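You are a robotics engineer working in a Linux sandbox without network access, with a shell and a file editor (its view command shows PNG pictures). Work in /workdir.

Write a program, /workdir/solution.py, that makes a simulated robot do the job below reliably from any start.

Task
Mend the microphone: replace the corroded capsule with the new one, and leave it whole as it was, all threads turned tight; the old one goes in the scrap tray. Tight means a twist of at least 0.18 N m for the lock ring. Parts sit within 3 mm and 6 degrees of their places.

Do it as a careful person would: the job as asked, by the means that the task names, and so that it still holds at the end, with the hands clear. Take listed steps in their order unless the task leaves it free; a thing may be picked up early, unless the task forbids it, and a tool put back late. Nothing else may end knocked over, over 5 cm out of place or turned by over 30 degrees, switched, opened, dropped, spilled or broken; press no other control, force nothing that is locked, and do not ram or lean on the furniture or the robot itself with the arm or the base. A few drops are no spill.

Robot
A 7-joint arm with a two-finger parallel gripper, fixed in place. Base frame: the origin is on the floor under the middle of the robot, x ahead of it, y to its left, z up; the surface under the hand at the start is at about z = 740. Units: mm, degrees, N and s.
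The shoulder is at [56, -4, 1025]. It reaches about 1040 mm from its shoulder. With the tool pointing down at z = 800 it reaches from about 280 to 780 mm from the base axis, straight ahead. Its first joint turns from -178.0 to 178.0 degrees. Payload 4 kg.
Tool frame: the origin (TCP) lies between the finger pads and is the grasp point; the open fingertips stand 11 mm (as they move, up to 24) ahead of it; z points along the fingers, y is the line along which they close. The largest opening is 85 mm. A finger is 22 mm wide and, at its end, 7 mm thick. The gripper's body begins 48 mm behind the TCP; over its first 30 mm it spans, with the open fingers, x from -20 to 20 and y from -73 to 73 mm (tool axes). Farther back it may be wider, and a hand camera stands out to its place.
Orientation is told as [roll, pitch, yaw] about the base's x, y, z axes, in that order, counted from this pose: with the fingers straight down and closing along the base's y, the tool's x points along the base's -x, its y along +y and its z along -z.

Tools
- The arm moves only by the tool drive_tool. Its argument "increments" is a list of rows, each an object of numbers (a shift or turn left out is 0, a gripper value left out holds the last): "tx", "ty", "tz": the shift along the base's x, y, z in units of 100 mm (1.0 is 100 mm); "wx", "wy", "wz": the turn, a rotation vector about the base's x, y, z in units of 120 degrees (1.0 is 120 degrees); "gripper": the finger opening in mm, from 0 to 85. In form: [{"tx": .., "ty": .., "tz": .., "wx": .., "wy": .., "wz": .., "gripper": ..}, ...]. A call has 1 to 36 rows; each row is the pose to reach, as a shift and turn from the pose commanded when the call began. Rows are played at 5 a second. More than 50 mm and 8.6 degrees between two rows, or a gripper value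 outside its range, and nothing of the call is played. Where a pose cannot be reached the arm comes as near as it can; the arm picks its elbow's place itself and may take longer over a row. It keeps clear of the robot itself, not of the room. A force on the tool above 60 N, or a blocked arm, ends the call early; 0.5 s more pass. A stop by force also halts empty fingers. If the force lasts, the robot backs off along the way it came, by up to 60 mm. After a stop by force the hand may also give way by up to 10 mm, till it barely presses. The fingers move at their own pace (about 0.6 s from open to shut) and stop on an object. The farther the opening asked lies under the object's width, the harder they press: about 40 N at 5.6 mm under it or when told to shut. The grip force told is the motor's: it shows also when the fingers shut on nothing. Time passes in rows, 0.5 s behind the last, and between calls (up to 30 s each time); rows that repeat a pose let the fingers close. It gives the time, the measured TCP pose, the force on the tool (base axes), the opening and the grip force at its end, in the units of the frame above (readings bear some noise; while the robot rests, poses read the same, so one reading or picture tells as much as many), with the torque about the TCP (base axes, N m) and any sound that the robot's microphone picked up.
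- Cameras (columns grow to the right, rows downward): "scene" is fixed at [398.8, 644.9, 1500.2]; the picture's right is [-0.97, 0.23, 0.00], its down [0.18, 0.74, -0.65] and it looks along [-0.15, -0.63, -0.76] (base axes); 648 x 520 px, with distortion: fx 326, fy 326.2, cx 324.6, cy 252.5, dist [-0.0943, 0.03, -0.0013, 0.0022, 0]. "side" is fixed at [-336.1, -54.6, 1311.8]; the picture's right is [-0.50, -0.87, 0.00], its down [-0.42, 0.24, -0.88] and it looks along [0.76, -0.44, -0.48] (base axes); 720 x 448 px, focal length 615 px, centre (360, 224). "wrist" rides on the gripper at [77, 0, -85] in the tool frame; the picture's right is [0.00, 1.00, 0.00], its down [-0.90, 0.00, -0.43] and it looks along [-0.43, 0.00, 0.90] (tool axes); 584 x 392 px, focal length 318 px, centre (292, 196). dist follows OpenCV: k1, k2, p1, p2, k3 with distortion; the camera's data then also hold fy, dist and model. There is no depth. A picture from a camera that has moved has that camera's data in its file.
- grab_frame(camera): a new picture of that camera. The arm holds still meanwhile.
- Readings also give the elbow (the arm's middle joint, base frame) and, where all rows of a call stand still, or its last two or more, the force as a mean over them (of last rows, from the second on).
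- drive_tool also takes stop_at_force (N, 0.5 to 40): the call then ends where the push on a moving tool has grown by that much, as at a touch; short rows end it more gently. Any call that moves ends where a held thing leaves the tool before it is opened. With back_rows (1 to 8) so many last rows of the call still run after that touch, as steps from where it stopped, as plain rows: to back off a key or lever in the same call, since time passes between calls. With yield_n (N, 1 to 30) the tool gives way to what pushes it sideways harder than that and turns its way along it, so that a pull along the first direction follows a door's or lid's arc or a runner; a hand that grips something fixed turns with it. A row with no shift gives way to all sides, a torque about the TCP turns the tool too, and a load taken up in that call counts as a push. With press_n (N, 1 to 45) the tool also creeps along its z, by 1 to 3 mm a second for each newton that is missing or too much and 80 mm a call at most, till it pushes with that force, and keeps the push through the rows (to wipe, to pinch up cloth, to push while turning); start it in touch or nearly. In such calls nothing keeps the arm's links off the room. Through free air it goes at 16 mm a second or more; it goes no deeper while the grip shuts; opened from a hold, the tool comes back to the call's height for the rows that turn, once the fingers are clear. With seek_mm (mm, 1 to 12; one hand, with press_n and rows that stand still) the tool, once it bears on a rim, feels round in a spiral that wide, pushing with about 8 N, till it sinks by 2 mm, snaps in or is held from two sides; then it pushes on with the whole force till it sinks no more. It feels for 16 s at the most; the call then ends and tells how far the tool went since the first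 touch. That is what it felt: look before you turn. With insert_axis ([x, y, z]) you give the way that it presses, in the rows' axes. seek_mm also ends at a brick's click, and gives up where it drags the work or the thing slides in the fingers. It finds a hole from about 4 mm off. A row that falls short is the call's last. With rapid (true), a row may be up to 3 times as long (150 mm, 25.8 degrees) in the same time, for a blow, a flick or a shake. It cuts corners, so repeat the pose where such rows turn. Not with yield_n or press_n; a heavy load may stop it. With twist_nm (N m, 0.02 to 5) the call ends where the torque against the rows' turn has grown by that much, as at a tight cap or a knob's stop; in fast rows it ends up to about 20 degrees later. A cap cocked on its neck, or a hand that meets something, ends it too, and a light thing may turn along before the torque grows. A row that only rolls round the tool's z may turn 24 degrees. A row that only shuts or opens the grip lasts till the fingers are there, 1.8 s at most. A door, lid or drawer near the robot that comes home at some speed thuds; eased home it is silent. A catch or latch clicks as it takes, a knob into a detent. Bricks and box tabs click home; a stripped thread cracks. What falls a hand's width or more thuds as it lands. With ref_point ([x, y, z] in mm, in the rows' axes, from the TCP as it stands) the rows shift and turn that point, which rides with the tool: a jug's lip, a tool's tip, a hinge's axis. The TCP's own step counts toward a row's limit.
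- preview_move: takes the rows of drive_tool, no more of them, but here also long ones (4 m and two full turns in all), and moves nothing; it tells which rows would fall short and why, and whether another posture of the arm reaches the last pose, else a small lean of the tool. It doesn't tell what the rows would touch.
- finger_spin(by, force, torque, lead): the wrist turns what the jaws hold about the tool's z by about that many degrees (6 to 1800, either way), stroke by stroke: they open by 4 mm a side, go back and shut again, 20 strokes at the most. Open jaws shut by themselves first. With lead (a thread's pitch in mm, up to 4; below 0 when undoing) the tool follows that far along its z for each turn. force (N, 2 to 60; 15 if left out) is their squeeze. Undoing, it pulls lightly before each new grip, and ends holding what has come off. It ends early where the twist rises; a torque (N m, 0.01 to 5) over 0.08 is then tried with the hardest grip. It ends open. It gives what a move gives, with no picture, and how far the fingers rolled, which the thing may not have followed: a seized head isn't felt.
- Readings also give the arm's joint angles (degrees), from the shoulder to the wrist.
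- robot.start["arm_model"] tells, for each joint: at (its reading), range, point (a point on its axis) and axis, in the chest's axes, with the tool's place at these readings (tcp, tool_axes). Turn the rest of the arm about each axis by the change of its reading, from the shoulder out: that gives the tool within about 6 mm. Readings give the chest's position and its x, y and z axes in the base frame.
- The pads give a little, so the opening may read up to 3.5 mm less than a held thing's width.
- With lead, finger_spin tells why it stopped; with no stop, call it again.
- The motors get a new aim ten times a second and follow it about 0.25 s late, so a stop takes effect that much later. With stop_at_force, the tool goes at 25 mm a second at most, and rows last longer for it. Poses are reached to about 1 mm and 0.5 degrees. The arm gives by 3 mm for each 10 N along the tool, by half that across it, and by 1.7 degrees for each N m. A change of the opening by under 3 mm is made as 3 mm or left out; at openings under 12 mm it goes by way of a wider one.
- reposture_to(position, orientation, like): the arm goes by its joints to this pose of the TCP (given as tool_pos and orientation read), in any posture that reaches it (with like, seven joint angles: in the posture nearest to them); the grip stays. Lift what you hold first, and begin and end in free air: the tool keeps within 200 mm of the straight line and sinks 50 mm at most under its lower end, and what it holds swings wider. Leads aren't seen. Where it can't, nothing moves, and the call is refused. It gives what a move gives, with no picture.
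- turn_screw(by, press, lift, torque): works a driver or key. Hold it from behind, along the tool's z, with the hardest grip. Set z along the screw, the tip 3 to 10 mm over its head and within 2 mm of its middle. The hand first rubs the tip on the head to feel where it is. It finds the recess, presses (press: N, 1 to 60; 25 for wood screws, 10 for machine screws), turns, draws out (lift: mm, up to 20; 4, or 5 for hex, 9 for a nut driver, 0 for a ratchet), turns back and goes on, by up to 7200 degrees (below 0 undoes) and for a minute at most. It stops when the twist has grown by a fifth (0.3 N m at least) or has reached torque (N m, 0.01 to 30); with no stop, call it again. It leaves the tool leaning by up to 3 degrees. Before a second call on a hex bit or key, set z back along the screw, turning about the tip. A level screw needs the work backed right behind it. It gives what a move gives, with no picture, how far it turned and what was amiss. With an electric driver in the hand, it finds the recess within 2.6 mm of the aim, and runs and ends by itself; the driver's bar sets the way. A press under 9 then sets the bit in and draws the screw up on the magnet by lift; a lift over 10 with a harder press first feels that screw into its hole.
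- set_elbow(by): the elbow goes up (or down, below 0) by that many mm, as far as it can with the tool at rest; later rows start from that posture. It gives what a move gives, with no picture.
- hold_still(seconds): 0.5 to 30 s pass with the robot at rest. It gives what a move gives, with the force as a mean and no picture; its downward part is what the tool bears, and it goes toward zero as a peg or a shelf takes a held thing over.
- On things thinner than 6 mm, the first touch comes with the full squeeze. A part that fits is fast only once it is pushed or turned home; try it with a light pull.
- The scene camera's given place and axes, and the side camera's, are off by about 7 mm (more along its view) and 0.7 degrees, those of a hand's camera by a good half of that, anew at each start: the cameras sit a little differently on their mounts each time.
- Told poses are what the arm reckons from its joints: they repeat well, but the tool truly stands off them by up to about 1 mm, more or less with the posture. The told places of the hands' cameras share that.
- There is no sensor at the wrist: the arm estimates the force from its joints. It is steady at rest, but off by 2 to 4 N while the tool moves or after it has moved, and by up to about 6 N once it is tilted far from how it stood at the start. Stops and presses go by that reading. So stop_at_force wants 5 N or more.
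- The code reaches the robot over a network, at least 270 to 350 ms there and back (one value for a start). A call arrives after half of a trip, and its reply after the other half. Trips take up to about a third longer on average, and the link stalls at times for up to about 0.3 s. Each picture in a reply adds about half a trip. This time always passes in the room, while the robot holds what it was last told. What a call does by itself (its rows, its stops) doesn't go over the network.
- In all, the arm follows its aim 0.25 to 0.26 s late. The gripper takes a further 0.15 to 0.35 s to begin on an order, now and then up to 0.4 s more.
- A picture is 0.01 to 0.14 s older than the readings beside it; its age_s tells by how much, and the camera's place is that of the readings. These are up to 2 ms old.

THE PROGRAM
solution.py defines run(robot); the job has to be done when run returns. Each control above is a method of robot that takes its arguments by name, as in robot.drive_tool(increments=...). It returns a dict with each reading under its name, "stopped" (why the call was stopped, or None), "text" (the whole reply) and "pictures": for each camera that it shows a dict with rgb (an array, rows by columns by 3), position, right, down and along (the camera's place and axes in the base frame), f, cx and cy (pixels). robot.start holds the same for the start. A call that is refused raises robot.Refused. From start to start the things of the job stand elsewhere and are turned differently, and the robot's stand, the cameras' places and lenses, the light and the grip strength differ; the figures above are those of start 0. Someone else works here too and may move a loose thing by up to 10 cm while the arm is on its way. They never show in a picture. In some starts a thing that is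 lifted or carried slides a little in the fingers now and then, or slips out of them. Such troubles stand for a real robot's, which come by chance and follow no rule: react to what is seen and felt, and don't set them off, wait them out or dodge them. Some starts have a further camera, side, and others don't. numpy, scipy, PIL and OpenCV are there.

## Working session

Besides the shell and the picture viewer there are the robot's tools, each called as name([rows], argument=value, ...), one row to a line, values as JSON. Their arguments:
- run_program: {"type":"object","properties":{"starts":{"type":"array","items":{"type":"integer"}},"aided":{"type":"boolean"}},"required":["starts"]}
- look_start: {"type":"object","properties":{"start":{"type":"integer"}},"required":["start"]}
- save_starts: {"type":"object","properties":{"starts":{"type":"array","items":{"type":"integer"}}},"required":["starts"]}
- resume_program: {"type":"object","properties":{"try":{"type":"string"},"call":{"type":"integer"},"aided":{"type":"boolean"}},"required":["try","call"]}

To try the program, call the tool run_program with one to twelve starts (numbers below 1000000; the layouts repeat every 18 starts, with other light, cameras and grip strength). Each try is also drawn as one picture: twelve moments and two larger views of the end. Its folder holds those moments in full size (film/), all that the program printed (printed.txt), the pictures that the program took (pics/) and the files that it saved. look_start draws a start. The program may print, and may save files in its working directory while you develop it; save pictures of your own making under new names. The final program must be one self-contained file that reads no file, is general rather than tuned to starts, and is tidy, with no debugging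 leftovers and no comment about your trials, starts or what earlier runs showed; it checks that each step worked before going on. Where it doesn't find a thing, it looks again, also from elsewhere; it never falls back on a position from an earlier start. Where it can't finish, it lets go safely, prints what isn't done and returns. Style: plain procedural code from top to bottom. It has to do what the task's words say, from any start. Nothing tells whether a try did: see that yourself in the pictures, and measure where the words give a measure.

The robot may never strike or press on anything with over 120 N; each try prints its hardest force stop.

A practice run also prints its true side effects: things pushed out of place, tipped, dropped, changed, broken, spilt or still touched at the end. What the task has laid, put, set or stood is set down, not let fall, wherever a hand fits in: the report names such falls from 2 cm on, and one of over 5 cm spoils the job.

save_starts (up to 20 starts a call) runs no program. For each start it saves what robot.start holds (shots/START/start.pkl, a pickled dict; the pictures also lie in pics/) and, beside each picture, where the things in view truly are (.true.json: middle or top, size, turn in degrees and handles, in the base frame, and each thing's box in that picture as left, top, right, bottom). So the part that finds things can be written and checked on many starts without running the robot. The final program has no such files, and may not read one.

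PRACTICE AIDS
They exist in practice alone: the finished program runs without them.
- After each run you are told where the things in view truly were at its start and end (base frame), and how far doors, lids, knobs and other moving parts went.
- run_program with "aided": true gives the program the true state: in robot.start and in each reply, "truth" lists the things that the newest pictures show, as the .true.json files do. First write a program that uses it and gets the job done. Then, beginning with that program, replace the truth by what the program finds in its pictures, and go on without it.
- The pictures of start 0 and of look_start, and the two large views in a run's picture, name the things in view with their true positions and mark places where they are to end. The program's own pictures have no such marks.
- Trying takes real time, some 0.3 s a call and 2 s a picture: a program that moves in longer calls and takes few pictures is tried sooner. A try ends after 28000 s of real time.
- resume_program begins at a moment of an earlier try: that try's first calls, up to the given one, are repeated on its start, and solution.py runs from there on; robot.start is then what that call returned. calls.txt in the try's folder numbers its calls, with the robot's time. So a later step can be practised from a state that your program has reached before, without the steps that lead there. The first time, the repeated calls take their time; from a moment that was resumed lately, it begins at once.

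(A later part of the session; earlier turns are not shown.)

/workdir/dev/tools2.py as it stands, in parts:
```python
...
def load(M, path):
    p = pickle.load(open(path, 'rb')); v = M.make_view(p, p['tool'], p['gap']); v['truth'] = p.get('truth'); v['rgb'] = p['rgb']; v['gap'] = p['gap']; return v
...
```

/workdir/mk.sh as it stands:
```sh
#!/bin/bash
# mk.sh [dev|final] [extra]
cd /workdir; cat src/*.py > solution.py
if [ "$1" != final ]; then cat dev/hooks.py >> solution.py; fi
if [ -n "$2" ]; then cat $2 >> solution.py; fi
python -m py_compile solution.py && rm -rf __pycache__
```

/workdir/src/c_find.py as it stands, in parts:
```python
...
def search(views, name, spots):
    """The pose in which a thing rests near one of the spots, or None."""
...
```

run_program(starts=[38,39,40,41,42,43,44,45,46,47,48,49], aided=false)

```text
start 38: the program ran to its end; ended at 801 s after 263 calls; force stops 0; side effects: none; picture: runs/029_start38/film.png
truly, at the start (base frame, mm): studio microphone middle [107.0, -651.0, 783.0], turned 163.0 degrees; foam windshield middle [107.0, -651.0, 862.0], turned 163.0 degrees; capsule middle [164.0, -522.0, 750.0], turned -143.0 degrees; lock ring middle [107.0, -651.0, 820.0], turned 163.0 degrees; scrap tray top [275.0, -635.0, 744.0], turned 0.0 degrees; master tape middle [-190.0, -415.0, 748.0], turned -177.0 degrees; capsule holder middle [-30.0, -625.0, 749.0], turned -180.0 degrees; safety tape middle [-190.0, -507.0, 748.0], turned 176.0 degrees
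truly, at the end (base frame, mm): studio microphone middle [106.0, -649.0, 783.0], turned 160.0 degrees; foam windshield middle [105.0, -649.0, 862.0], turned 166.0 degrees; capsule middle [106.0, -649.0, 841.0], turned -20.0 degrees; lock ring middle [106.0, -649.0, 820.0], turned 155.0 degrees; corroded capsule middle [254.0, -636.0, 754.0], turned -90.0 degrees; scrap tray top [275.0, -636.0, 744.0], turned 0.0 degrees; leaflet middle [120.0, -841.0, 873.0], turned 180.0 degrees; capsule holder middle [-30.0, -625.0, 749.0], turned -180.0 degrees; scrap tray middle [275.0, -636.0, 751.0], turned -180.0 degrees; label middle [-175.0, -686.0, 815.0], turned 180.0 degrees; screening can middle [360.0, -660.0, 769.0], turned -180.0 degrees; pointer knob middle [360.0, -590.0, 748.0], turned -180.0 degrees; label feeder middle [-175.0, -726.0, 777.0], turned 180.0 degrees; fuse cap middle [360.0, -525.0, 753.0], turned 180.0 degrees; drive middle [-190.0, -597.0, 748.0], turned -178.0 degrees; screening can middle [430.0, -660.0, 769.0], turned -180.0 degrees
truly, parts that move: mailer left inner wall turns from 90 (shut) to 0 (open) degrees: 0 at the start, 0 to 0 on the way, 0 at the end; mailer left wall top turns from 90 (shut) to 0 (open) degrees: 0 at the start, 0 to 0 on the way, 0 at the end; mailer left outer wall turns from 90 (shut) to 0 (open) degrees: -0 at the start, -0 to -0 on the way, -0 at the end; mailer left back ear turns from 90 (shut) to 0 (open) degrees: 0 at the start, 0 to 0 on the way, 0 at the end
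the microphone is mended
calls 263 pics 60 sim 800.8 real 698

start 39: the program ran to its end; ended at 707 s after 234 calls; force stops 0; side effects: none; picture: runs/029_start39/film.png
truly, at the start (base frame, mm): studio microphone middle [193.0, -520.0, 783.0], turned -178.0 degrees; foam windshield middle [193.0, -520.0, 862.0], turned -178.0 degrees; capsule middle [48.0, -685.0, 753.0], turned 13.0 degrees; lock ring middle [193.0, -520.0, 820.0], turned -178.0 degrees; scrap tray top [375.0, -635.0, 744.0], turned 0.0 degrees; capsule holder middle [55.0, -629.0, 749.0], turned -155.0 degrees; terminal nut middle [460.0, -400.0, 748.0], turned -180.0 degrees; safety tape middle [-90.0, -507.0, 748.0], turned 176.0 degrees; terminal nut middle [460.0, -460.0, 748.0], turned -180.0 degrees; scrap tray middle [375.0, -635.0, 751.0], turned -180.0 degrees; fuse cap middle [460.0, -525.0, 753.0], turned -180.0 degrees; label middle [-75.0, -686.0, 815.0], turned -180.0 degrees; drive middle [-90.0, -597.0, 748.0], turned -178.0 degrees; pointer knob middle [460.0, -590.0, 748.0], turned -180.0 degrees
truly, at the end (base frame, mm): studio microphone middle [193.0, -519.0, 783.0], turned 180.0 degrees; foam windshield middle [193.0, -520.0, 862.0], turned -180.0 degrees; capsule middle [194.0, -519.0, 841.0], turned 0.0 degrees; lock ring middle [193.0, -519.0, 820.0], turned 7.0 degrees; corroded capsule middle [354.0, -637.0, 754.0], turned -90.0 degrees; scrap tray top [375.0, -636.0, 744.0], turned 0.0 degrees; capsule holder middle [57.0, -625.0, 749.0], turned -154.0 degrees; scrap tray middle [375.0, -636.0, 751.0], turned 180.0 degrees; fuse cap middle [460.0, -525.0, 753.0], turned -180.0 degrees; label middle [-75.0, -686.0, 815.0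], turned -180.0 degrees; terminal nut middle [460.0, -460.0, 748.0], turned -180.0 degrees; pointer knob middle [460.0, -590.0, 748.0], turned -180.0 degrees; leaflet middle [260.0, -851.0, 873.0], turned -180.0 degrees; screening can middle [460.0, -660.0, 769.0], turned -180.0 degrees; safety tape middle [-90.0, -507.0, 748.0], turned 176.0 degrees; terminal nut middle [460.0, -400.0, 748.0], turned -180.0 degrees
truly, parts that move: mailer left inner wall turns from 90 (shut) to 0 (open) degrees: 0 at the start, 0 to 0 on the way, 0 at the end; mailer left wall top turns from 90 (shut) to 0 (open) degrees: 0 at the start, 0 to 0 on the way, 0 at the end; mailer left outer wall turns from 90 (shut) to 0 (open) degrees: -0 at the start, -0 to -0 on the way, -0 at the end; mailer left lid wing turns from 90 (shut) to 0 (open) degrees: 0 at the start, 0 to 0 on the way, 0 at the end; mailer left front ear turns from 90 (shut) to 0 (open) degrees: -0 at the start, -0 to -0 on the way, -0 at the end
the microphone is mended
calls 234 pics 53 sim 706.8 real 671

start 40: the program ran to its end; ended at 749 s after 247 calls; force stops 0; side effects: none; picture: runs/029_start40/film.png
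truly, at the start (base frame, mm): studio microphone middle [439.0, -397.0, 783.0], turned -134.0 degrees; foam windshield middle [439.0, -397.0, 862.0], turned -134.0 degrees; capsule middle [352.0, -570.0, 750.0], turned -104.0 degrees; lock ring middle [439.0, -397.0, 820.0], turned -134.0 degrees; scrap tray top [643.0, -325.0, 744.0], turned 45.0 degrees
truly, at the end (base frame, mm): studio microphone middle [438.0, -395.0, 783.0], turned -133.0 degrees; foam windshield middle [439.0, -395.0, 862.0], turned -142.0 degrees; capsule middle [438.0, -395.0, 841.0], turned -133.0 degrees; lock ring middle [438.0, -395.0, 820.0], turned 95.0 degrees; corroded capsule middle [658.0, -312.0, 754.0], turned 136.0 degrees; scrap tray top [644.0, -325.0, 744.0], turned 45.0 degrees; capsule holder middle [421.0, -534.0, 749.0], turned -135.0 degrees; scrap tray middle [644.0, -325.0, 751.0], turned -135.0 degrees; leaflet middle [695.0, -542.0, 873.0], turned -137.0 degrees; label middle [361.0, -679.0, 815.0], turned -135.0 degrees; safety tape middle [224.0, -564.0, 748.0], turned -139.0 degrees; fuse cap middle [626.0, -187.0, 753.0], turned -135.0 degrees; drive middle [288.0, -627.0, 748.0], turned -133.0 degrees; screening can middle [721.0, -283.0, 769.0], turned -135.0 degrees; pointer knob middle [672.0, -233.0, 748.0], turned -135.0 degrees; terminal nut middle [580.0, -141.0, 748.0], turned -135.0 degrees
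truly, parts that move: mailer left inner wall turns from 90 (shut) to 0 (open) degrees: 0 at the start, 0 to 0 on the way, 0 at the end; mailer left wall top turns from 90 (shut) to 0 (open) degrees: 0 at the start, 0 to 0 on the way, 0 at the end; mailer left outer wall turns from 90 (shut) to 0 (open) degrees: -0 at the start, -0 to -0 on the way, -0 at the end; mailer left back ear turns from 90 (shut) to 0 (open) degrees: 0 at the start, 0 to 0 on the way, 0 at the end; mailer left lid wing turns from 90 (shut) to 0 (open) degrees: 0 at the start, 0 to 0 on the way, 0 at the end
the microphone is mended
calls 247 pics 57 sim 749.0 real 662

start 41: the program ran to its end; ended at 707 s after 235 calls; force stops 0; side effects: none; picture: runs/029_start41/film.png
truly, at the start (base frame, mm): studio microphone middle [417.0, -305.0, 783.0], turned -132.0 degrees; foam windshield middle [417.0, -305.0, 862.0], turned -132.0 degrees; capsule middle [305.0, -494.0, 750.0], turned 41.0 degrees; lock ring middle [417.0, -305.0, 820.0], turned -132.0 degrees; scrap tray top [537.0, -219.0, 744.0], turned 45.0 degrees; label middle [255.0, -573.0, 815.0], turned -135.0 degrees; safety tape middle [118.0, -458.0, 748.0], turned -139.0 degrees; drive middle [182.0, -521.0, 748.0], turned -133.0 degrees; master tape middle [53.0, -392.0, 748.0], turned -132.0 degrees; capsule holder middle [315.0, -428.0, 749.0], turned -135.0 degrees; label feeder middle [283.0, -602.0, 777.0], turned -135.0 degrees; mailer left inner wall middle [8.0, -520.0, 741.0], turned to 0.0 degrees (shut 90.0, open 0.0); mailer left wall top middle [-18.0, -546.0, 741.0], turned to 0.0 degrees (shut 90.0, open 0.0); mailer left outer wall middle [-45.0, -573.0, 741.0], turned to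 -0.0 degrees (shut 90.0, open 0.0); mailer left back ear middle [7.0, -645.0, 741.0], turned to 0.0 degrees (shut 90.0, open 0.0); mailer left front ear middle [-117.0, -521.0, 741.0], turned to -0.0 degrees (shut 90.0, open 0.0)
truly, at the end (base frame, mm): studio microphone middle [416.0, -304.0, 783.0], turned -132.0 degrees; foam windshield middle [417.0, -304.0, 862.0], turned -133.0 degrees; capsule middle [416.0, -303.0, 841.0], turned 48.0 degrees; lock ring middle [416.0, -304.0, 820.0], turned 32.0 degrees; corroded capsule middle [524.0, -232.0, 754.0], turned -45.0 degrees; scrap tray top [537.0, -220.0, 744.0], turned 45.0 degrees; leaflet middle [557.0, -443.0, 873.0], turned -136.0 degrees; scrap tray middle [537.0, -220.0, 751.0], turned -135.0 degrees; capsule holder middle [315.0, -428.0, 749.0], turned -135.0 degrees; screening can middle [615.0, -177.0, 769.0], turned -135.0 degrees; pointer knob middle [566.0, -127.0, 748.0], turned -135.0 degrees; fuse cap middle [520.0, -81.0, 753.0], turned -135.0 degrees; label middle [255.0, -573.0, 815.0], turned -135.0 degrees; terminal nut middle [474.0, -35.0, 748.0], turned -135.0 degrees; screening can middle [665.0, -127.0, 769.0], turned -135.0 degrees; pointer knob middle [615.0, -78.0, 748.0], turned -135.0 degrees
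truly, parts that move: mailer left inner wall turns from 90 (shut) to 0 (open) degrees: 0 at the start, 0 to 0 on the way, 0 at the end; mailer left wall top turns from 90 (shut) to 0 (open) degrees: 0 at the start, 0 to 0 on the way, 0 at the end; mailer left outer wall turns from 90 (shut) to 0 (open) degrees: -0 at the start, -0 to -0 on the way, -0 at the end; mailer left back ear turns from 90 (shut) to 0 (open) degrees: 0 at the start, 0 to 0 on the way, 0 at the end; mailer left front ear turns from 90 (shut) to 0 (open) degrees: -0 at the start, -0 to -0 on the way, -0 at the end; mailer left lid wing turns from 90 (shut) to 0 (open) degrees: 0 at the start, 0 to 0 on the way, 0 at the end
the microphone is mended
calls 235 pics 53 sim 707.0 real 629

start 42: the program ran to its end; ended at 803 s after 268 calls; force stops 0; side effects: none; picture: runs/029_start42/film.png
truly, at the start (base frame, mm): studio microphone middle [530.0, -377.0, 783.0], turned -159.0 degrees; foam windshield middle [530.0, -377.0, 862.0], turned -159.0 degrees; capsule middle [407.0, -566.0, 750.0], turned -132.0 degrees; lock ring middle [530.0, -377.0, 820.0], turned -159.0 degrees; scrap tray top [714.0, -325.0, 744.0], turned 45.0 degrees; master tape middle [230.0, -499.0, 748.0], turned -132.0 degrees
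truly, at the end (base frame, mm): studio microphone middle [528.0, -376.0, 783.0], turned -161.0 degrees; foam windshield middle [529.0, -376.0, 862.0], turned -146.0 degrees; capsule middle [529.0, -376.0, 841.0], turned 19.0 degrees; lock ring middle [528.0, -376.0, 820.0], turned -172.0 degrees; corroded capsule middle [736.0, -309.0, 754.0], turned -45.0 degrees; scrap tray top [715.0, -325.0, 744.0], turned 45.0 degrees; capsule holder middle [492.0, -534.0, 749.0], turned -135.0 degrees; leaflet middle [735.0, -543.0, 873.0], turned -132.0 degrees; scrap tray middle [715.0, -325.0, 751.0], turned -135.0 degrees; fuse cap middle [697.0, -187.0, 753.0], turned -135.0 degrees; screening can middle [792.0, -283.0, 769.0], turned -135.0 degrees; pointer knob middle [742.0, -233.0, 748.0], turned -135.0 degrees; terminal nut middle [651.0, -141.0, 748.0], turned -135.0 degrees; label middle [432.0, -679.0, 815.0], turned -135.0 degrees; terminal nut middle [608.0, -99.0, 748.0], turned -135.0 degrees; safety tape middle [295.0, -564.0, 748.0], turned -139.0 degrees
truly, parts that move: mailer left front ear turns from 90 (shut) to 0 (open) degrees: -0 at the start, -0 to -0 on the way, -0 at the end; mailer left inner wall turns from 90 (shut) to 0 (open) degrees: 0 at the start, 0 to 0 on the way, 0 at the end; mailer left wall top turns from 90 (shut) to 0 (open) degrees: 0 at the start, 0 to 0 on the way, 0 at the end; mailer left back ear turns from 90 (shut) to 0 (open) degrees: 0 at the start, 0 to 0 on the way, 0 at the end; mailer left outer wall turns from 90 (shut) to 0 (open) degrees: -0 at the start, -0 to -0 on the way, -0 at the end; mailer left lid wing turns from 90 (shut) to 0 (open) degrees: 0 at the start, 0 to 0 on the way, 0 at the end
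the new capsule slipped out of the fingers
the microphone is mended
calls 268 pics 63 sim 802.6 real 778

start 43: the program ran to its end; ended at 771 s after 265 calls; force stops 0; side effects: none; picture: runs/029_start43/film.png
truly, at the start (base frame, mm): studio microphone middle [517.0, -248.0, 783.0], turned -145.0 degrees; foam windshield middle [517.0, -248.0, 862.0], turned -145.0 degrees; capsule middle [361.0, -395.0, 750.0], turned -48.0 degrees; lock ring middle [517.0, -248.0, 820.0], turned -145.0 degrees; scrap tray top [679.0, -149.0, 744.0], turned 45.0 degrees; safety tape middle [259.0, -387.0, 748.0], turned -139.0 degrees; master tape middle [194.0, -322.0, 748.0], turned -132.0 degrees; label middle [396.0, -502.0, 815.0], turned -135.0 degrees; drive middle [323.0, -450.0, 748.0], turned -133.0 degrees; mailer left inner wall middle [150.0, -449.0, 741.0], turned to 0.0 degrees (shut 90.0, open 0.0); mailer left wall top middle [123.0, -476.0, 741.0], turned to 0.0 degrees (shut 90.0, open 0.0); capsule holder middle [456.0, -357.0, 749.0], turned -135.0 degrees; mailer left outer wall middle [96.0, -502.0, 741.0], turned to -0.0 degrees (shut 90.0, open 0.0); label feeder middle [425.0, -531.0, 777.0], turned -135.0 degrees; mailer left front ear middle [25.0, -451.0, 741.0], turned to -0.0 degrees (shut 90.0, open 0.0); mailer left back ear middle [148.0, -574.0, 741.0], turned to 0.0 degrees (shut 90.0, open 0.0)
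truly, at the end (base frame, mm): studio microphone middle [515.0, -247.0, 783.0], turned -148.0 degrees; foam windshield middle [516.0, -247.0, 862.0], turned -147.0 degrees; capsule middle [515.0, -247.0, 841.0], turned -148.0 degrees; lock ring middle [515.0, -247.0, 820.0], turned -3.0 degrees; corroded capsule middle [694.0, -132.0, 754.0], turned -45.0 degrees; scrap tray top [680.0, -149.0, 744.0], turned 45.0 degrees; capsule holder middle [456.0, -357.0, 749.0], turned -135.0 degrees; scrap tray middle [680.0, -149.0, 751.0], turned -135.0 degrees; leaflet middle [770.0, -338.0, 873.0], turned -133.0 degrees; label middle [396.0, -502.0, 815.0], turned -135.0 degrees; screening can middle [757.0, -106.0, 769.0], turned -135.0 degrees; pointer knob middle [707.0, -57.0, 748.0], turned -135.0 degrees; fuse cap middle [661.0, -11.0, 753.0], turned -135.0 degrees; label feeder middle [425.0, -531.0, 777.0], turned -135.0 degrees; drive middle [323.0, -450.0, 748.0], turned -133.0 degrees; safety tape middle [259.0, -387.0, 748.0], turned -139.0 degrees
truly, parts that move: mailer left inner wall turns from 90 (shut) to 0 (open) degrees: 0 at the start, 0 to 0 on the way, 0 at the end; mailer left wall top turns from 90 (shut) to 0 (open) degrees: 0 at the start, 0 to 0 on the way, 0 at the end; mailer left outer wall turns from 90 (shut) to 0 (open) degrees: -0 at the start, -0 to -0 on the way, -0 at the end; mailer left front ear turns from 90 (shut) to 0 (open) degrees: -0 at the start, -0 to -0 on the way, -0 at the end; mailer left back ear turns from 90 (shut) to 0 (open) degrees: 0 at the start, 0 to 0 on the way, 0 at the end; mailer left lid wing turns from 90 (shut) to 0 (open) degrees: 0 at the start, 0 to 0 on the way, 0 at the end
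the microphone is mended
calls 265 pics 60 sim 770.9 real 683

start 44: the program ran to its end; ended at 736 s after 238 calls; force stops 0; side effects: none; picture: runs/029_start44/film.png
truly, at the start (base frame, mm): studio microphone middle [159.0, -611.0, 783.0], turned -172.0 degrees; foam windshield middle [159.0, -611.0, 862.0], turned -172.0 degrees; capsule middle [17.0, -761.0, 750.0], turned 24.0 degrees; lock ring middle [159.0, -611.0, 820.0], turned -172.0 degrees; scrap tray top [325.0, -685.0, 744.0], turned 0.0 degrees; terminal nut middle [410.0, -450.0, 748.0], turned 180.0 degrees; terminal nut middle [410.0, -510.0, 748.0], turned 180.0 degrees; lamp lens middle [480.0, -510.0, 749.0], turned 180.0 degrees; fuse cap middle [410.0, -575.0, 753.0], turned 180.0 degrees; pointer knob middle [480.0, -575.0, 748.0], turned -180.0 degrees; pointer knob middle [410.0, -640.0, 748.0], turned -180.0 degrees
truly, at the end (base frame, mm): studio microphone middle [158.0, -608.0, 783.0], turned -173.0 degrees; foam windshield middle [158.0, -609.0, 862.0], turned -156.0 degrees; capsule middle [159.0, -608.0, 841.0], turned 7.0 degrees; lock ring middle [158.0, -608.0, 820.0], turned -169.0 degrees; corroded capsule middle [350.0, -688.0, 754.0], turned -93.0 degrees; scrap tray top [325.0, -685.0, 744.0], turned 0.0 degrees; capsule holder middle [20.0, -676.0, 749.0], turned 180.0 degrees; scrap tray middle [325.0, -685.0, 751.0], turned 180.0 degrees; leaflet middle [160.0, -895.0, 873.0], turned -180.0 degrees; fuse cap middle [410.0, -575.0, 753.0], turned 180.0 degrees; screening can middle [410.0, -710.0, 769.0], turned -180.0 degrees; pointer knob middle [410.0, -640.0, 748.0], turned -180.0 degrees; label middle [-125.0, -736.0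, 815.0], turned 180.0 degrees; terminal nut middle [410.0, -510.0, 748.0], turned 180.0 degrees; terminal nut middle [410.0, -450.0, 748.0], turned 180.0 degrees; drive middle [-140.0, -647.0, 748.0], turned -178.0 degrees
truly, parts that move: mailer left inner wall turns from 90 (shut) to 0 (open) degrees: 0 at the start, 0 to 0 on the way, 0 at the end; mailer left wall top turns from 90 (shut) to 0 (open) degrees: 0 at the start, 0 to 0 on the way, 0 at the end; mailer left lid wing turns from 90 (shut) to 0 (open) degrees: 0 at the start, 0 to 0 on the way, 0 at the end; mailer left front ear turns from 90 (shut) to 0 (open) degrees: -0 at the start, -0 to -0 on the way, -0 at the end; mailer left outer wall turns from 90 (shut) to 0 (open) degrees: -0 at the start, -0 to -0 on the way, -0 at the end
the microphone is mended
calls 238 pics 53 sim 736.0 real 674

start 45: the program ran to its end; ended at 704 s after 235 calls; force stops 0; side effects: none; picture: runs/029_start45/film.png
truly, at the start (base frame, mm): studio microphone middle [282.0, -474.0, 783.0], turned 177.0 degrees; foam windshield middle [282.0, -474.0, 862.0], turned 177.0 degrees; capsule middle [273.0, -638.0, 750.0], turned -54.0 degrees; lock ring middle [282.0, -474.0, 820.0], turned 177.0 degrees; scrap tray top [425.0, -585.0, 744.0], turned 0.0 degrees; master tape middle [-40.0, -365.0, 748.0], turned -177.0 degrees; safety tape middle [-40.0, -457.0, 748.0], turned 176.0 degrees; capsule holder middle [120.0, -575.0, 749.0], turned -180.0 degrees
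truly, at the end (base frame, mm): studio microphone middle [281.0, -472.0, 783.0], turned 175.0 degrees; foam windshield middle [281.0, -473.0, 862.0], turned 176.0 degrees; capsule middle [281.0, -472.0, 841.0], turned -5.0 degrees; lock ring middle [281.0, -472.0, 820.0], turned -18.0 degrees; corroded capsule middle [446.0, -585.0, 754.0], turned -90.0 degrees; scrap tray top [425.0, -585.0, 744.0], turned 0.0 degrees; scrap tray middle [425.0, -585.0, 751.0], turned -180.0 degrees; capsule holder middle [120.0, -575.0, 749.0], turned -180.0 degrees; fuse cap middle [510.0, -475.0, 753.0], turned 180.0 degrees; terminal nut middle [510.0, -410.0, 748.0], turned 180.0 degrees; pointer knob middle [510.0, -540.0, 748.0], turned -180.0 degrees; screening can middle [510.0, -610.0, 769.0], turned -180.0 degrees; leaflet middle [273.0, -789.0, 873.0], turned 177.0 degrees; terminal nut middle [510.0, -350.0, 748.0], turned 180.0 degrees; pointer knob middle [580.0, -475.0, 748.0], turned -180.0 degrees; label middle [-25.0, -636.0, 815.0], turned 180.0 degrees
truly, parts that move: mailer left inner wall turns from 90 (shut) to 0 (open) degrees: 0 at the start, 0 to 0 on the way, 0 at the end; mailer left wall top turns from 90 (shut) to 0 (open) degrees: 0 at the start, 0 to 0 on the way, 0 at the end; mailer left back ear turns from 90 (shut) to 0 (open) degrees: 0 at the start, 0 to 0 on the way, 0 at the end
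the microphone is mended
calls 235 pics 53 sim 704.3 real 649

start 46: the program ran to its end; ended at 827 s after 283 calls; force stops 0; side effects: none; picture: runs/029_start46/film.png
truly, at the start (base frame, mm): studio microphone middle [246.0, -548.0, 783.0], turned -174.0 degrees; foam windshield middle [246.0, -548.0, 862.0], turned -174.0 degrees; capsule middle [165.0, -444.0, 750.0], turned -5.0 degrees; lock ring middle [246.0, -548.0, 820.0], turned -174.0 degrees; scrap tray top [425.0, -535.0, 744.0], turned 0.0 degrees; terminal nut middle [510.0, -300.0, 748.0], turned 180.0 degrees; terminal nut middle [510.0, -360.0, 748.0], turned 180.0 degrees; lamp lens middle [580.0, -360.0, 749.0], turned 180.0 degrees; fuse cap middle [510.0, -425.0, 753.0], turned 180.0 degrees; pointer knob middle [580.0, -425.0, 748.0], turned -180.0 degrees; pointer knob middle [510.0, -490.0, 748.0], turned -180.0 degrees; pointer knob middle [580.0, -490.0, 748.0], turned -180.0 degrees; screening can middle [510.0, -560.0, 769.0], turned -180.0 degrees; scrap tray middle [425.0, -535.0, 751.0], turned 180.0 degrees; screening can middle [580.0, -560.0, 769.0], turned -180.0 degrees
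truly, at the end (base frame, mm): studio microphone middle [245.0, -547.0, 783.0], turned -176.0 degrees; foam windshield middle [246.0, -547.0, 862.0], turned -171.0 degrees; capsule middle [245.0, -547.0, 841.0], turned 4.0 degrees; lock ring middle [245.0, -547.0, 820.0], turned 7.0 degrees; corroded capsule middle [406.0, -534.0, 754.0], turned -90.0 degrees; scrap tray top [425.0, -535.0, 744.0], turned 0.0 degrees; leaflet middle [269.0, -732.0, 873.0], turned 180.0 degrees; capsule holder middle [120.0, -525.0, 749.0], turned -180.0 degrees; scrap tray middle [425.0, -535.0, 751.0], turned 180.0 degrees; label middle [-25.0, -586.0, 815.0], turned 180.0 degrees; screening can middle [510.0, -560.0, 769.0], turned -180.0 degrees; label feeder middle [-25.0, -626.0, 777.0], turned 180.0 degrees; pointer knob middle [510.0, -490.0, 748.0], turned -180.0 degrees; fuse cap middle [510.0, -425.0, 753.0], turned 180.0 degrees; drive middle [-40.0, -497.0, 748.0], turned -178.0 degrees; screening can middle [580.0, -560.0, 769.0], turned -180.0 degrees
truly, parts that move: mailer left inner wall turns from 90 (shut) to 0 (open) degrees: 0 at the start, 0 to 0 on the way, 0 at the end; mailer left wall top turns from 90 (shut) to 0 (open) degrees: 0 at the start, 0 to 0 on the way, 0 at the end; mailer left outer wall turns from 90 (shut) to 0 (open) degrees: -0 at the start, -0 to -0 on the way, -0 at the end; mailer left back ear turns from 90 (shut) to 0 (open) degrees: 0 at the start, 0 to 0 on the way, 0 at the end; mailer left front ear turns from 90 (shut) to 0 (open) degrees: -0 at the start, -0 to -0 on the way, -0 at the end; mailer left lid wing turns from 90 (shut) to 0 (open) degrees: 0 at the start, 0 to 0 on the way, 0 at the end
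the ring slipped out of the fingers
the microphone is mended
calls 283 pics 66 sim 826.5 real 753

start 47: the program ran to its end; ended at 698 s after 235 calls; force stops 0; side effects: none; picture: runs/029_start47/film.png
truly, at the start (base frame, mm): studio microphone middle [476.0, -290.0, 783.0], turned -133.0 degrees; foam windshield middle [476.0, -290.0, 862.0], turned -133.0 degrees; capsule middle [314.0, -395.0, 750.0], turned -143.0 degrees; lock ring middle [476.0, -290.0, 820.0], turned -133.0 degrees; scrap tray top [643.0, -184.0, 744.0], turned 45.0 degrees; label middle [361.0, -538.0, 815.0], turned -135.0 degrees; capsule holder middle [311.0, -326.0, 749.0], turned -140.0 degrees; safety tape middle [224.0, -422.0, 748.0], turned -139.0 degrees; drive middle [288.0, -486.0, 748.0], turned -133.0 degrees; master tape middle [159.0, -357.0, 748.0], turned -132.0 degrees; label feeder middle [390.0, -566.0, 777.0], turned -135.0 degrees; mailer left inner wall middle [114.0, -485.0, 741.0], turned to 0.0 degrees (shut 90.0, open 0.0); mailer left wall top middle [88.0, -511.0, 741.0], turned to 0.0 degrees (shut 90.0, open 0.0); mailer left outer wall middle [61.0, -538.0, 741.0], turned to -0.0 degrees (shut 90.0, open 0.0)
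truly, at the end (base frame, mm): studio microphone middle [476.0, -289.0, 783.0], turned -134.0 degrees; foam windshield middle [476.0, -289.0, 862.0], turned -148.0 degrees; capsule middle [476.0, -289.0, 841.0], turned 46.0 degrees; lock ring middle [476.0, -289.0, 820.0], turned -3.0 degrees; corroded capsule middle [658.0, -168.0, 754.0], turned -44.0 degrees; scrap tray top [644.0, -184.0, 744.0], turned 45.0 degrees; capsule holder middle [311.0, -326.0, 749.0], turned -140.0 degrees; leaflet middle [718.0, -394.0, 873.0], turned -137.0 degrees; scrap tray middle [644.0, -184.0, 751.0], turned -135.0 degrees; label middle [361.0, -538.0, 815.0], turned -135.0 degrees; screening can middle [721.0, -141.0, 769.0], turned -135.0 degrees; label feeder middle [390.0, -566.0, 777.0], turned -135.0 degrees; drive middle [288.0, -486.0, 748.0], turned -133.0 degrees; pointer knob middle [672.0, -92.0, 748.0], turned -135.0 degrees; fuse cap middle [626.0, -46.0, 753.0], turned -135.0 degrees; safety tape middle [224.0, -422.0, 748.0], turned -139.0 degrees
truly, parts that move: mailer left inner wall turns from 90 (shut) to 0 (open) degrees: 0 at the start, 0 to 0 on the way, 0 at the end; mailer left wall top turns from 90 (shut) to 0 (open) degrees: 0 at the start, 0 to 0 on the way, 0 at the end; mailer left outer wall turns from 90 (shut) to 0 (open) degrees: -0 at the start, -0 to -0 on the way, -0 at the end; mailer left back ear turns from 90 (shut) to 0 (open) degrees: 0 at the start, 0 to 0 on the way, 0 at the end; mailer left lid wing turns from 90 (shut) to 0 (open) degrees: 0 at the start, 0 to 0 on the way, 0 at the end
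the microphone is mended
calls 235 pics 53 sim 697.6 real 656

start 48: the program ran to its end; ended at 671 s after 221 calls; force stops 0; side effects: none; picture: runs/029_start48/film.png
truly, at the start (base frame, mm): studio microphone middle [125.0, -526.0, 783.0], turned 177.0 degrees; foam windshield middle [125.0, -526.0, 862.0], turned 177.0 degrees; capsule middle [78.0, -668.0, 750.0], turned -119.0 degrees; lock ring middle [125.0, -526.0, 820.0], turned 177.0 degrees; scrap tray top [275.0, -635.0, 744.0], turned 0.0 degrees; terminal nut middle [360.0, -400.0, 748.0], turned 180.0 degrees; lamp lens middle [430.0, -460.0, 749.0], turned 180.0 degrees; terminal nut middle [360.0, -460.0, 748.0], turned 180.0 degrees; fuse cap middle [360.0, -525.0, 753.0], turned 180.0 degrees; pointer knob middle [430.0, -525.0, 748.0], turned -180.0 degrees
truly, at the end (base frame, mm): studio microphone middle [125.0, -526.0, 783.0], turned 177.0 degrees; foam windshield middle [124.0, -526.0, 862.0], turned 175.0 degrees; capsule middle [124.0, -526.0, 841.0], turned -3.0 degrees; lock ring middle [125.0, -526.0, 820.0], turned -14.0 degrees; corroded capsule middle [293.0, -637.0, 754.0], turned -89.0 degrees; scrap tray top [276.0, -635.0, 744.0], turned 0.0 degrees; capsule holder middle [-30.0, -625.0, 749.0], turned 180.0 degrees; scrap tray middle [276.0, -635.0, 751.0], turned -180.0 degrees; fuse cap middle [360.0, -525.0, 753.0], turned 180.0 degrees; pointer knob middle [360.0, -590.0, 748.0], turned -180.0 degrees; terminal nut middle [360.0, -460.0, 748.0], turned 180.0 degrees; screening can middle [360.0, -660.0, 769.0], turned -180.0 degrees; leaflet middle [133.0, -845.0, 873.0], turned 178.0 degrees; terminal nut middle [360.0, -400.0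, 748.0], turned 180.0 degrees; label middle [-175.0, -686.0, 815.0], turned 180.0 degrees; pointer knob middle [430.0, -525.0, 748.0], turned -180.0 degrees
truly, parts that move: mailer left inner wall turns from 90 (shut) to 0 (open) degrees: 0 at the start, 0 to 0 on the way, 0 at the end; mailer left wall top turns from 90 (shut) to 0 (open) degrees: 0 at the start, 0 to 0 on the way, 0 at the end; mailer left back ear turns from 90 (shut) to 0 (open) degrees: 0 at the start, 0 to 0 on the way, 0 at the end; mailer left outer wall turns from 90 (shut) to 0 (open) degrees: -0 at the start, -0 to -0 on the way, -0 at the end
the microphone is mended
calls 221 pics 50 sim 670.4 real 657

start 49: the program ran to its end; ended at 769 s after 256 calls; force stops 0; side effects: none; picture: runs/029_start49/film.png
truly, at the start (base frame, mm): studio microphone middle [438.0, -289.0, 783.0], turned -142.0 degrees; foam windshield middle [438.0, -289.0, 862.0], turned -142.0 degrees; capsule middle [359.0, -468.0, 750.0], turned -109.0 degrees; lock ring middle [438.0, -289.0, 820.0], turned -142.0 degrees; scrap tray top [573.0, -184.0, 744.0], turned 45.0 degrees; terminal nut middle [467.0, 42.0, 748.0], turned -135.0 degrees; terminal nut middle [509.0, 0.0, 748.0], turned -135.0 degrees; fuse cap middle [555.0, -46.0, 753.0], turned -135.0 degrees; lamp lens middle [559.0, 49.0, 749.0], turned -135.0 degrees; pointer knob middle [605.0, 3.0, 748.0], turned -135.0 degrees; pointer knob middle [601.0, -92.0, 748.0], turned -135.0 degrees; pointer knob middle [651.0, -43.0, 748.0], turned -135.0 degrees; screening can middle [651.0, -142.0, 769.0], turned -135.0 degrees; scrap tray middle [573.0, -184.0, 751.0], turned -135.0 degrees; screening can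 middle [700.0, -92.0, 769.0], turned -135.0 degrees; amplifier chassis middle [803.0, 109.0, 793.0], turned -135.0 degrees
truly, at the end (base frame, mm): studio microphone middle [437.0, -288.0, 783.0], turned -143.0 degrees; foam windshield middle [438.0, -288.0, 862.0], turned -138.0 degrees; capsule middle [438.0, -288.0, 841.0], turned 37.0 degrees; lock ring middle [437.0, -288.0, 820.0], turned 44.0 degrees; corroded capsule middle [587.0, -169.0, 754.0], turned -44.0 degrees; scrap tray top [573.0, -184.0, 744.0], turned 45.0 degrees; capsule holder middle [350.0, -393.0, 749.0], turned -135.0 degrees; leaflet middle [616.0, -447.0, 873.0], turned -135.0 degrees; scrap tray middle [573.0, -184.0, 751.0], turned -135.0 degrees; screening can middle [651.0, -142.0, 769.0], turned -135.0 degrees; label middle [290.0, -538.0, 815.0], turned -135.0 degrees; pointer knob middle [601.0, -92.0, 748.0], turned -135.0 degrees; fuse cap middle [555.0, -46.0, 753.0], turned -135.0 degrees; label feeder middle [319.0, -566.0, 777.0], turned -135.0 degrees; terminal nut middle [509.0, 0.0, 748.0], turned -135.0 degrees; drive middle [217.0, -486.0, 748.0], turned -133.0 degrees
truly, parts that move: mailer left inner wall turns from 90 (shut) to 0 (open) degrees: 0 at the start, 0 to 0 on the way, 0 at the end; mailer left wall top turns from 90 (shut) to 0 (open) degrees: 0 at the start, 0 to 0 on the way, 0 at the end; mailer left lid wing turns from 90 (shut) to 0 (open) degrees: 0 at the start, 0 to 0 on the way, 0 at the end; mailer left back ear turns from 90 (shut) to 0 (open) degrees: 0 at the start, 0 to 0 on the way, 0 at the end; mailer left outer wall turns from 90 (shut) to 0 (open) degrees: -0 at the start, -0 to -0 on the way, -0 at the end; mailer lid turns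 from 90 (shut) to 0 (open) degrees: -0 at the start, -0 to -0 on the way, -0 at the end
the microphone is mended
calls 256 pics 56 sim 769.1 real 694
```

```bash
cd /workdir && for s in 38 39 40 41 42 43 44 45 46 47 48 49; do echo "== $s"; grep -A12 "> screw_tight" runs/029_start$s/log.txt | grep -E "finger_spin|twist_nm" | sed -E 's/.*(finger_spin|drive_tool) \{[^}]*\} t [0-9.]+ \[[^]]*\] F (\[[^]]*\]) Mz ([-0-9.]+) gap ([0-9.]+) [0-9.]+ (.*)/\1 F\2 Mz \3 \5/' | cut -c1-170; done
```

```text
== 38
finger_spin F[1.2, -1.3, 1.2] Mz 0.03 ['fingers rolled: 900.0'] 
finger_spin F[0.8, -1.0, 0.4] Mz 0.06 ['fingers rolled: 181.0'] the twist at the wrist rose to the torque asked for
drive_tool F[0.8, -1.4, 0.8] Mz -0.18 [] stopped in row 3: the torque grew by the amount asked; the commanded pose is now the measured one
== 39
finger_spin F[-0.8, 1.3, 0.0] Mz -0.08 ['fingers rolled: 900.0'] 
finger_spin F[-0.3, 0.2, 1.0] Mz 0.01 ['fingers rolled: 164.0'] the twist at the wrist rose to the torque asked for
drive_tool F[0.3, 1.8, 0.7] Mz -0.27 [] stopped in row 3: the torque grew by the amount asked; the commanded pose is now the measured one
== 40
finger_spin F[0.3, 0.0, -0.2] Mz -0.19 ['fingers rolled: 900.0'] 
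finger_spin F[0.5, 0.3, -0.1] Mz -0.16 ['fingers rolled: 151.0'] the twist at the wrist rose to the torque asked for
drive_tool F[0.2, 0.4, 0.2] Mz -0.55 [] stopped in row 3: the torque grew by the amount asked; the commanded pose is now the measured one
== 41
finger_spin F[-1.4, -0.1, 0.1] Mz 0.06 ['fingers rolled: 900.0'] 
finger_spin F[-1.4, -0.1, -1.3] Mz 0.07 ['fingers rolled: 171.0'] the twist at the wrist rose to the torque asked for
drive_tool F[-1.9, -0.3, -0.8] Mz -0.42 [] stopped in row 3: the torque grew by the amount asked; the commanded pose is now the measured one
== 42
finger_spin F[0.0, -0.1, -0.5] Mz 0.05 ['fingers rolled: 900.0'] 
finger_spin F[-0.5, 0.6, 0.0] Mz -0.09 ['fingers rolled: 180.0'] the twist at the wrist rose to the torque asked for
drive_tool F[0.5, -0.5, 0.9] Mz -0.32 [] stopped in row 3: the torque grew by the amount asked; the commanded pose is now the measured one
== 43
finger_spin F[0.1, -2.3, 2.2] Mz -0.05 ['fingers rolled: 900.0'] 
finger_spin F[0.2, -3.1, -1.3] Mz -0.04 ['fingers rolled: 164.0'] the twist at the wrist rose to the torque asked for
drive_tool F[-0.5, -1.2, 0.4] Mz -0.47 [] stopped in row 3: the torque grew by the amount asked; the commanded pose is now the measured one
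== 44
finger_spin F[-1.0, -0.3, -1.2] Mz 0.07 ['fingers rolled: 900.0'] 
finger_spin F[-0.4, 0.2, -0.7] Mz -0.08 ['fingers rolled: 181.0'] the twist at the wrist rose to the torque asked for
drive_tool F[-0.1, -0.2, -0.9] Mz -0.38 [] stopped in row 2: the torque grew by the amount asked; the commanded pose is now the measured one
== 45
finger_spin F[1.1, -1.1, 2.7] Mz 0.01 ['fingers rolled: 900.0'] 
finger_spin F[-0.1, -0.1, 1.4] Mz 0.12 ['fingers rolled: 163.0'] the twist at the wrist rose to the torque asked for
drive_tool F[-0.5, 1.4, 1.2] Mz -0.16 [] stopped in row 2: the torque grew by the amount asked; the commanded pose is now the measured one
== 46
finger_spin F[0.5, -0.9, 1.4] Mz 0.11 ['fingers rolled: 900.0'] 
finger_spin F[0.5, -0.6, 2.8] Mz 0.18 ['fingers rolled: 151.0'] the twist at the wrist rose to the torque asked for
drive_tool F[0.6, -1.4, 4.7] Mz 0.03 [] stopped in row 3: the torque grew by the amount asked; the commanded pose is now the measured one
== 47
finger_spin F[0.4, 1.0, 0.3] Mz 0.12 ['fingers rolled: 900.0'] 
finger_spin F[0.1, 0.1, -0.5] Mz 0.30 ['fingers rolled: 170.0'] the twist at the wrist rose to the torque asked for
drive_tool F[1.1, -0.7, -0.2] Mz 0.05 [] stopped in row 2: the torque grew by the amount asked; the commanded pose is now the measured one
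== 48
finger_spin F[0.2, 1.0, 0.7] Mz -0.10 ['fingers rolled: 900.0'] 
finger_spin F[0.5, 0.7, 1.9] Mz -0.01 ['fingers rolled: 164.0'] the twist at the wrist rose to the torque asked for
drive_tool F[1.3, 0.7, 0.7] Mz -0.30 [] stopped in row 2: the torque grew by the amount asked; the commanded pose is now the measured one
== 49
finger_spin F[-1.1, 0.8, -1.8] Mz -0.15 ['fingers rolled: 900.0'] 
finger_spin F[-1.4, 0.3, -1.8] Mz -0.06 ['fingers rolled: 171.0'] the twist at the wrist rose to the torque asked for
drive_tool F[-1.1, 0.4, 0.5] Mz -0.30 [] stopped in row 2: the torque grew by the amount asked; the commanded pose is now the measured one
```

View /workdir/runs/029_start42/film.png

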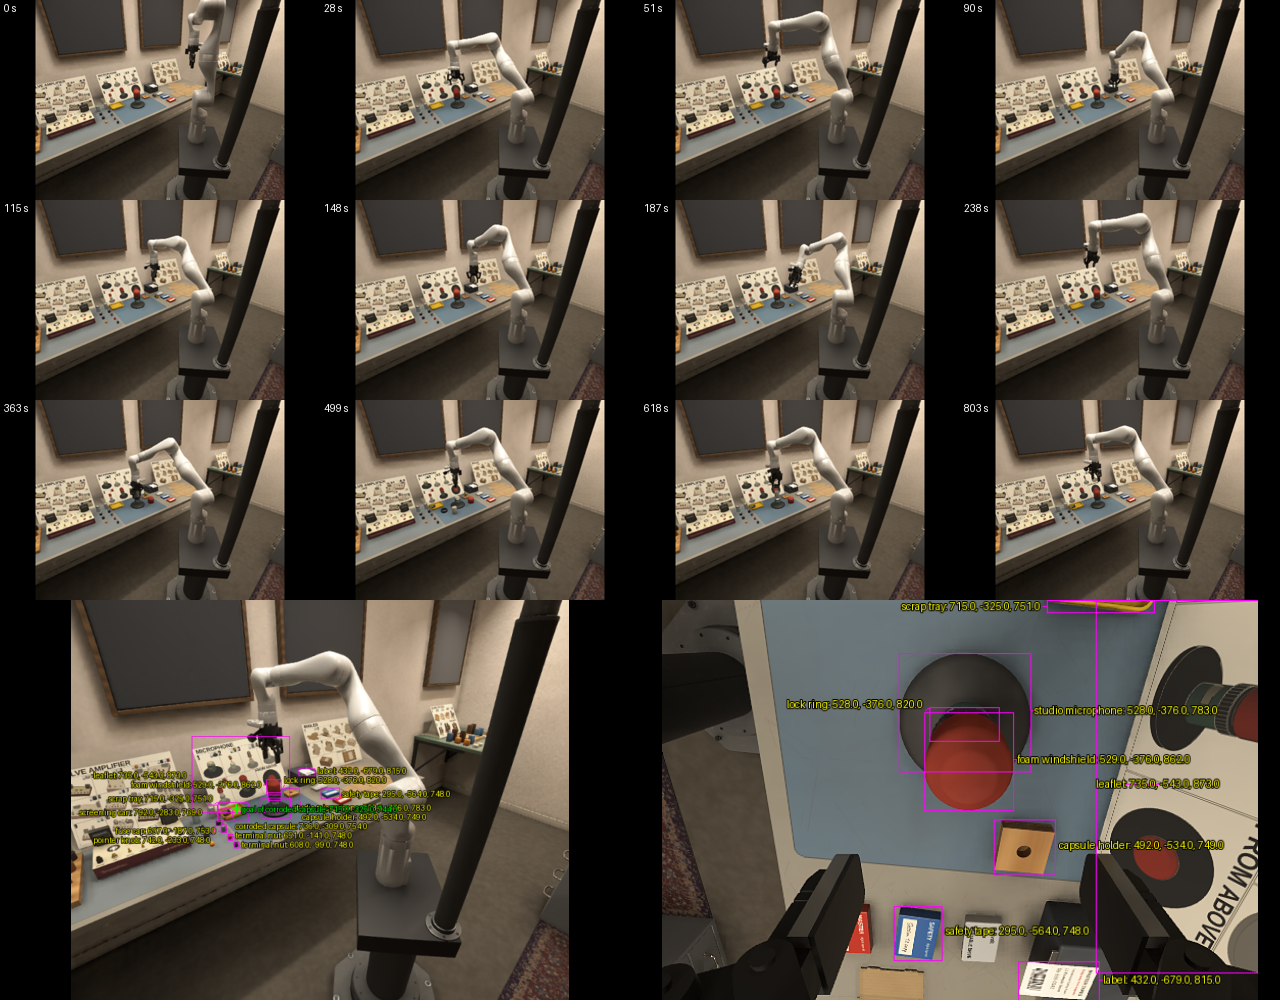

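```bash
cd /workdir && cat > dev/t40.py <<'EOF'
import glob, pickle, numpy as np, cv2, re
seen={}
for f in sorted(glob.glob('runs/02*_start*/v001.pkl')):
    s=int(re.search(r'start(\d+)',f).group(1))
    if s in seen: continue
    p=pickle.load(open(f,'rb')); seen[s]=1
    t=p['tool']; im=cv2.imdecode(p['rgb'],1)
    print(s, im.shape[:2], round(p['f'],1), p['cx'],p['cy'], ((np.array(p['position'])-t[0])@t[1]).round(1), (np.array(p['along'])@t[1]).round(3), [k for k in p if k in('dist','fy','model')], im.mean((0,1)).round())
EOF
python dev/t40.py | awk 'NR%3==1'; python dev/t40.py | grep -c dist; ls shots | wc -l
```

```text
1 (392, 584) 317.9 292.0 196.0 [ 76.8   0.2 -83.1] [-0.431 -0.001  0.902] [] [136. 127. 112.]
5 (392, 584) 317.9 292.0 196.0 [ 76.4  -0.6 -83.9] [-0.431 -0.001  0.903] [] [139. 134. 120.]
18 (392, 584) 317.9 292.0 196.0 [ 76.2  -0.7 -83.7] [-0.43  -0.     0.903] [] [135. 124. 112.]
23 (392, 584) 317.9 292.0 196.0 [ 76.6  -0.4 -83.5] [-0.428  0.     0.904] [] [105.  97.  86.]
28 (392, 584) 317.9 292.0 196.0 [ 76.5  -1.1 -83.3] [-0.431  0.     0.902] [] [148. 128. 108.]
31 (392, 584) 317.9 292.0 196.0 [ 76.4  -0.6 -83.2] [-0.431 -0.001  0.902] [] [141. 123. 107.]
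16 (392, 584) 317.9 292.0 196.0 [ 75.6  -0.4 -83.8] [-0.431  0.     0.903] [] [140. 128. 114.]
0 (392, 584) 317.9 292.0 196.0 [ 76.9   0.4 -83.3] [-0.431 -0.     0.902] [] [112. 105. 101.]
9 (392, 584) 317.9 292.0 196.0 [ 76.9  -1.  -83.4] [-0.431  0.001  0.902] [] [137. 132. 122.]
13 (392, 584) 317.9 292.0 196.0 [ 75.8   0.5 -83.4] [-0.431 -0.001  0.902] [] [130. 116.  98.]
19 (392, 584) 317.9 292.0 196.0 [ 77.1  -0.2 -83.2] [-0.429  0.001  0.903] [] [101.  93.  84.]
34 (392, 584) 317.9 292.0 196.0 [ 77.1  -0.2 -83.7] [-0.431  0.     0.902] [] [141. 131. 122.]
37 (392, 584) 317.9 292.0 196.0 [ 76.3   0.4 -83.6] [-0.429  0.     0.903] [] [142. 132. 118.]
40 (392, 584) 317.9 292.0 196.0 [ 75.6  -0.2 -84. ] [-0.429  0.001  0.903] [] [143. 134. 123.]
43 (392, 584) 317.9 292.0 196.0 [ 75.5  -0.4 -83.3] [-0.431 -0.     0.902] [] [132. 121. 104.]
46 (392, 584) 317.9 292.0 196.0 [ 76.9  -0.3 -83.2] [-0.429 -0.001  0.903] [] [107. 105. 100.]
49 (392, 584) 317.9 292.0 196.0 [ 77.3  -0.5 -82.9] [-0.432 -0.001  0.902] [] [125. 115. 102.]
0
18
```

```bash
cd /workdir && ./mk.sh final && awk 'length > 116 {print FILENAME": "FNR": "length}' src/*.py; python -m pyflakes solution.py 2>&1 | head; python - <<'EOF'
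import ast,re
src=open('/workdir/solution.py').read()
t=ast.parse(src)
names=[n.name for n in t.body if isinstance(n,(ast.FunctionDef,ast.ClassDef))]
for n in t.body:
    if isinstance(n,ast.Assign):
        for x in ast.walk(n.targets[0]):
            if isinstance(x,ast.Name): names.append(x.id)
for n in names:
    c=len(re.findall(r'\b'+n+r'\b',src))
    if c<2: print('unused',n)
# unused locals and shadowed globals
for f in [n for n in t.body if isinstance(n,ast.FunctionDef)]:
    st={x.id for x in ast.walk(f) if isinstance(x,ast.Name) and isinstance(x.ctx,ast.Store)}|{a.arg for a in f.args.args}
    ld={x.id for x in ast.walk(f) if isinstance(x,ast.Name) and isinstance(x.ctx,ast.Load)}
    if st-ld-{'_'}: print(f.name,'unused local',st-ld-{'_'})
    if st&set(names): print(f.name,'shadows',st&set(names))
print([f.name for f in t.body if isinstance(f,ast.FunctionDef) and not ast.get_docstring(f) and f.end_lineno-f.lineno>5])
EOF
```

```text
src/a_base.py: 197: 121
src/a_base.py: 220: 124
src/b_see.py: 37: 119
src/b_see.py: 60: 119
src/b_see.py: 108: 129
src/c_find.py: 91: 118
src/c_find.py: 124: 118
src/c_find.py: 136: 121
src/c_find.py: 140: 120
src/c_find.py: 178: 117
src/c_find.py: 186: 128
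src/d_move.py: 131: 124
src/d_move.py: 154: 122
src/e_job.py: 161: 119
src/e_job.py: 162: 117
src/e_job.py: 503: 123
src/e_job.py: 611: 120
python3.13: No module named pyflakes
unused run
outline shadows {'outward'}
leaning shadows {'rise'}
map_clutter shadows {'leaning'}
comfortable shadows {'roll', 'rise'}
lay_in_tray shadows {'disc'}
['make_view', 'match', 'look_at', 'scrap', 'plug_in', 'put_back', 'begin', 'run']
```

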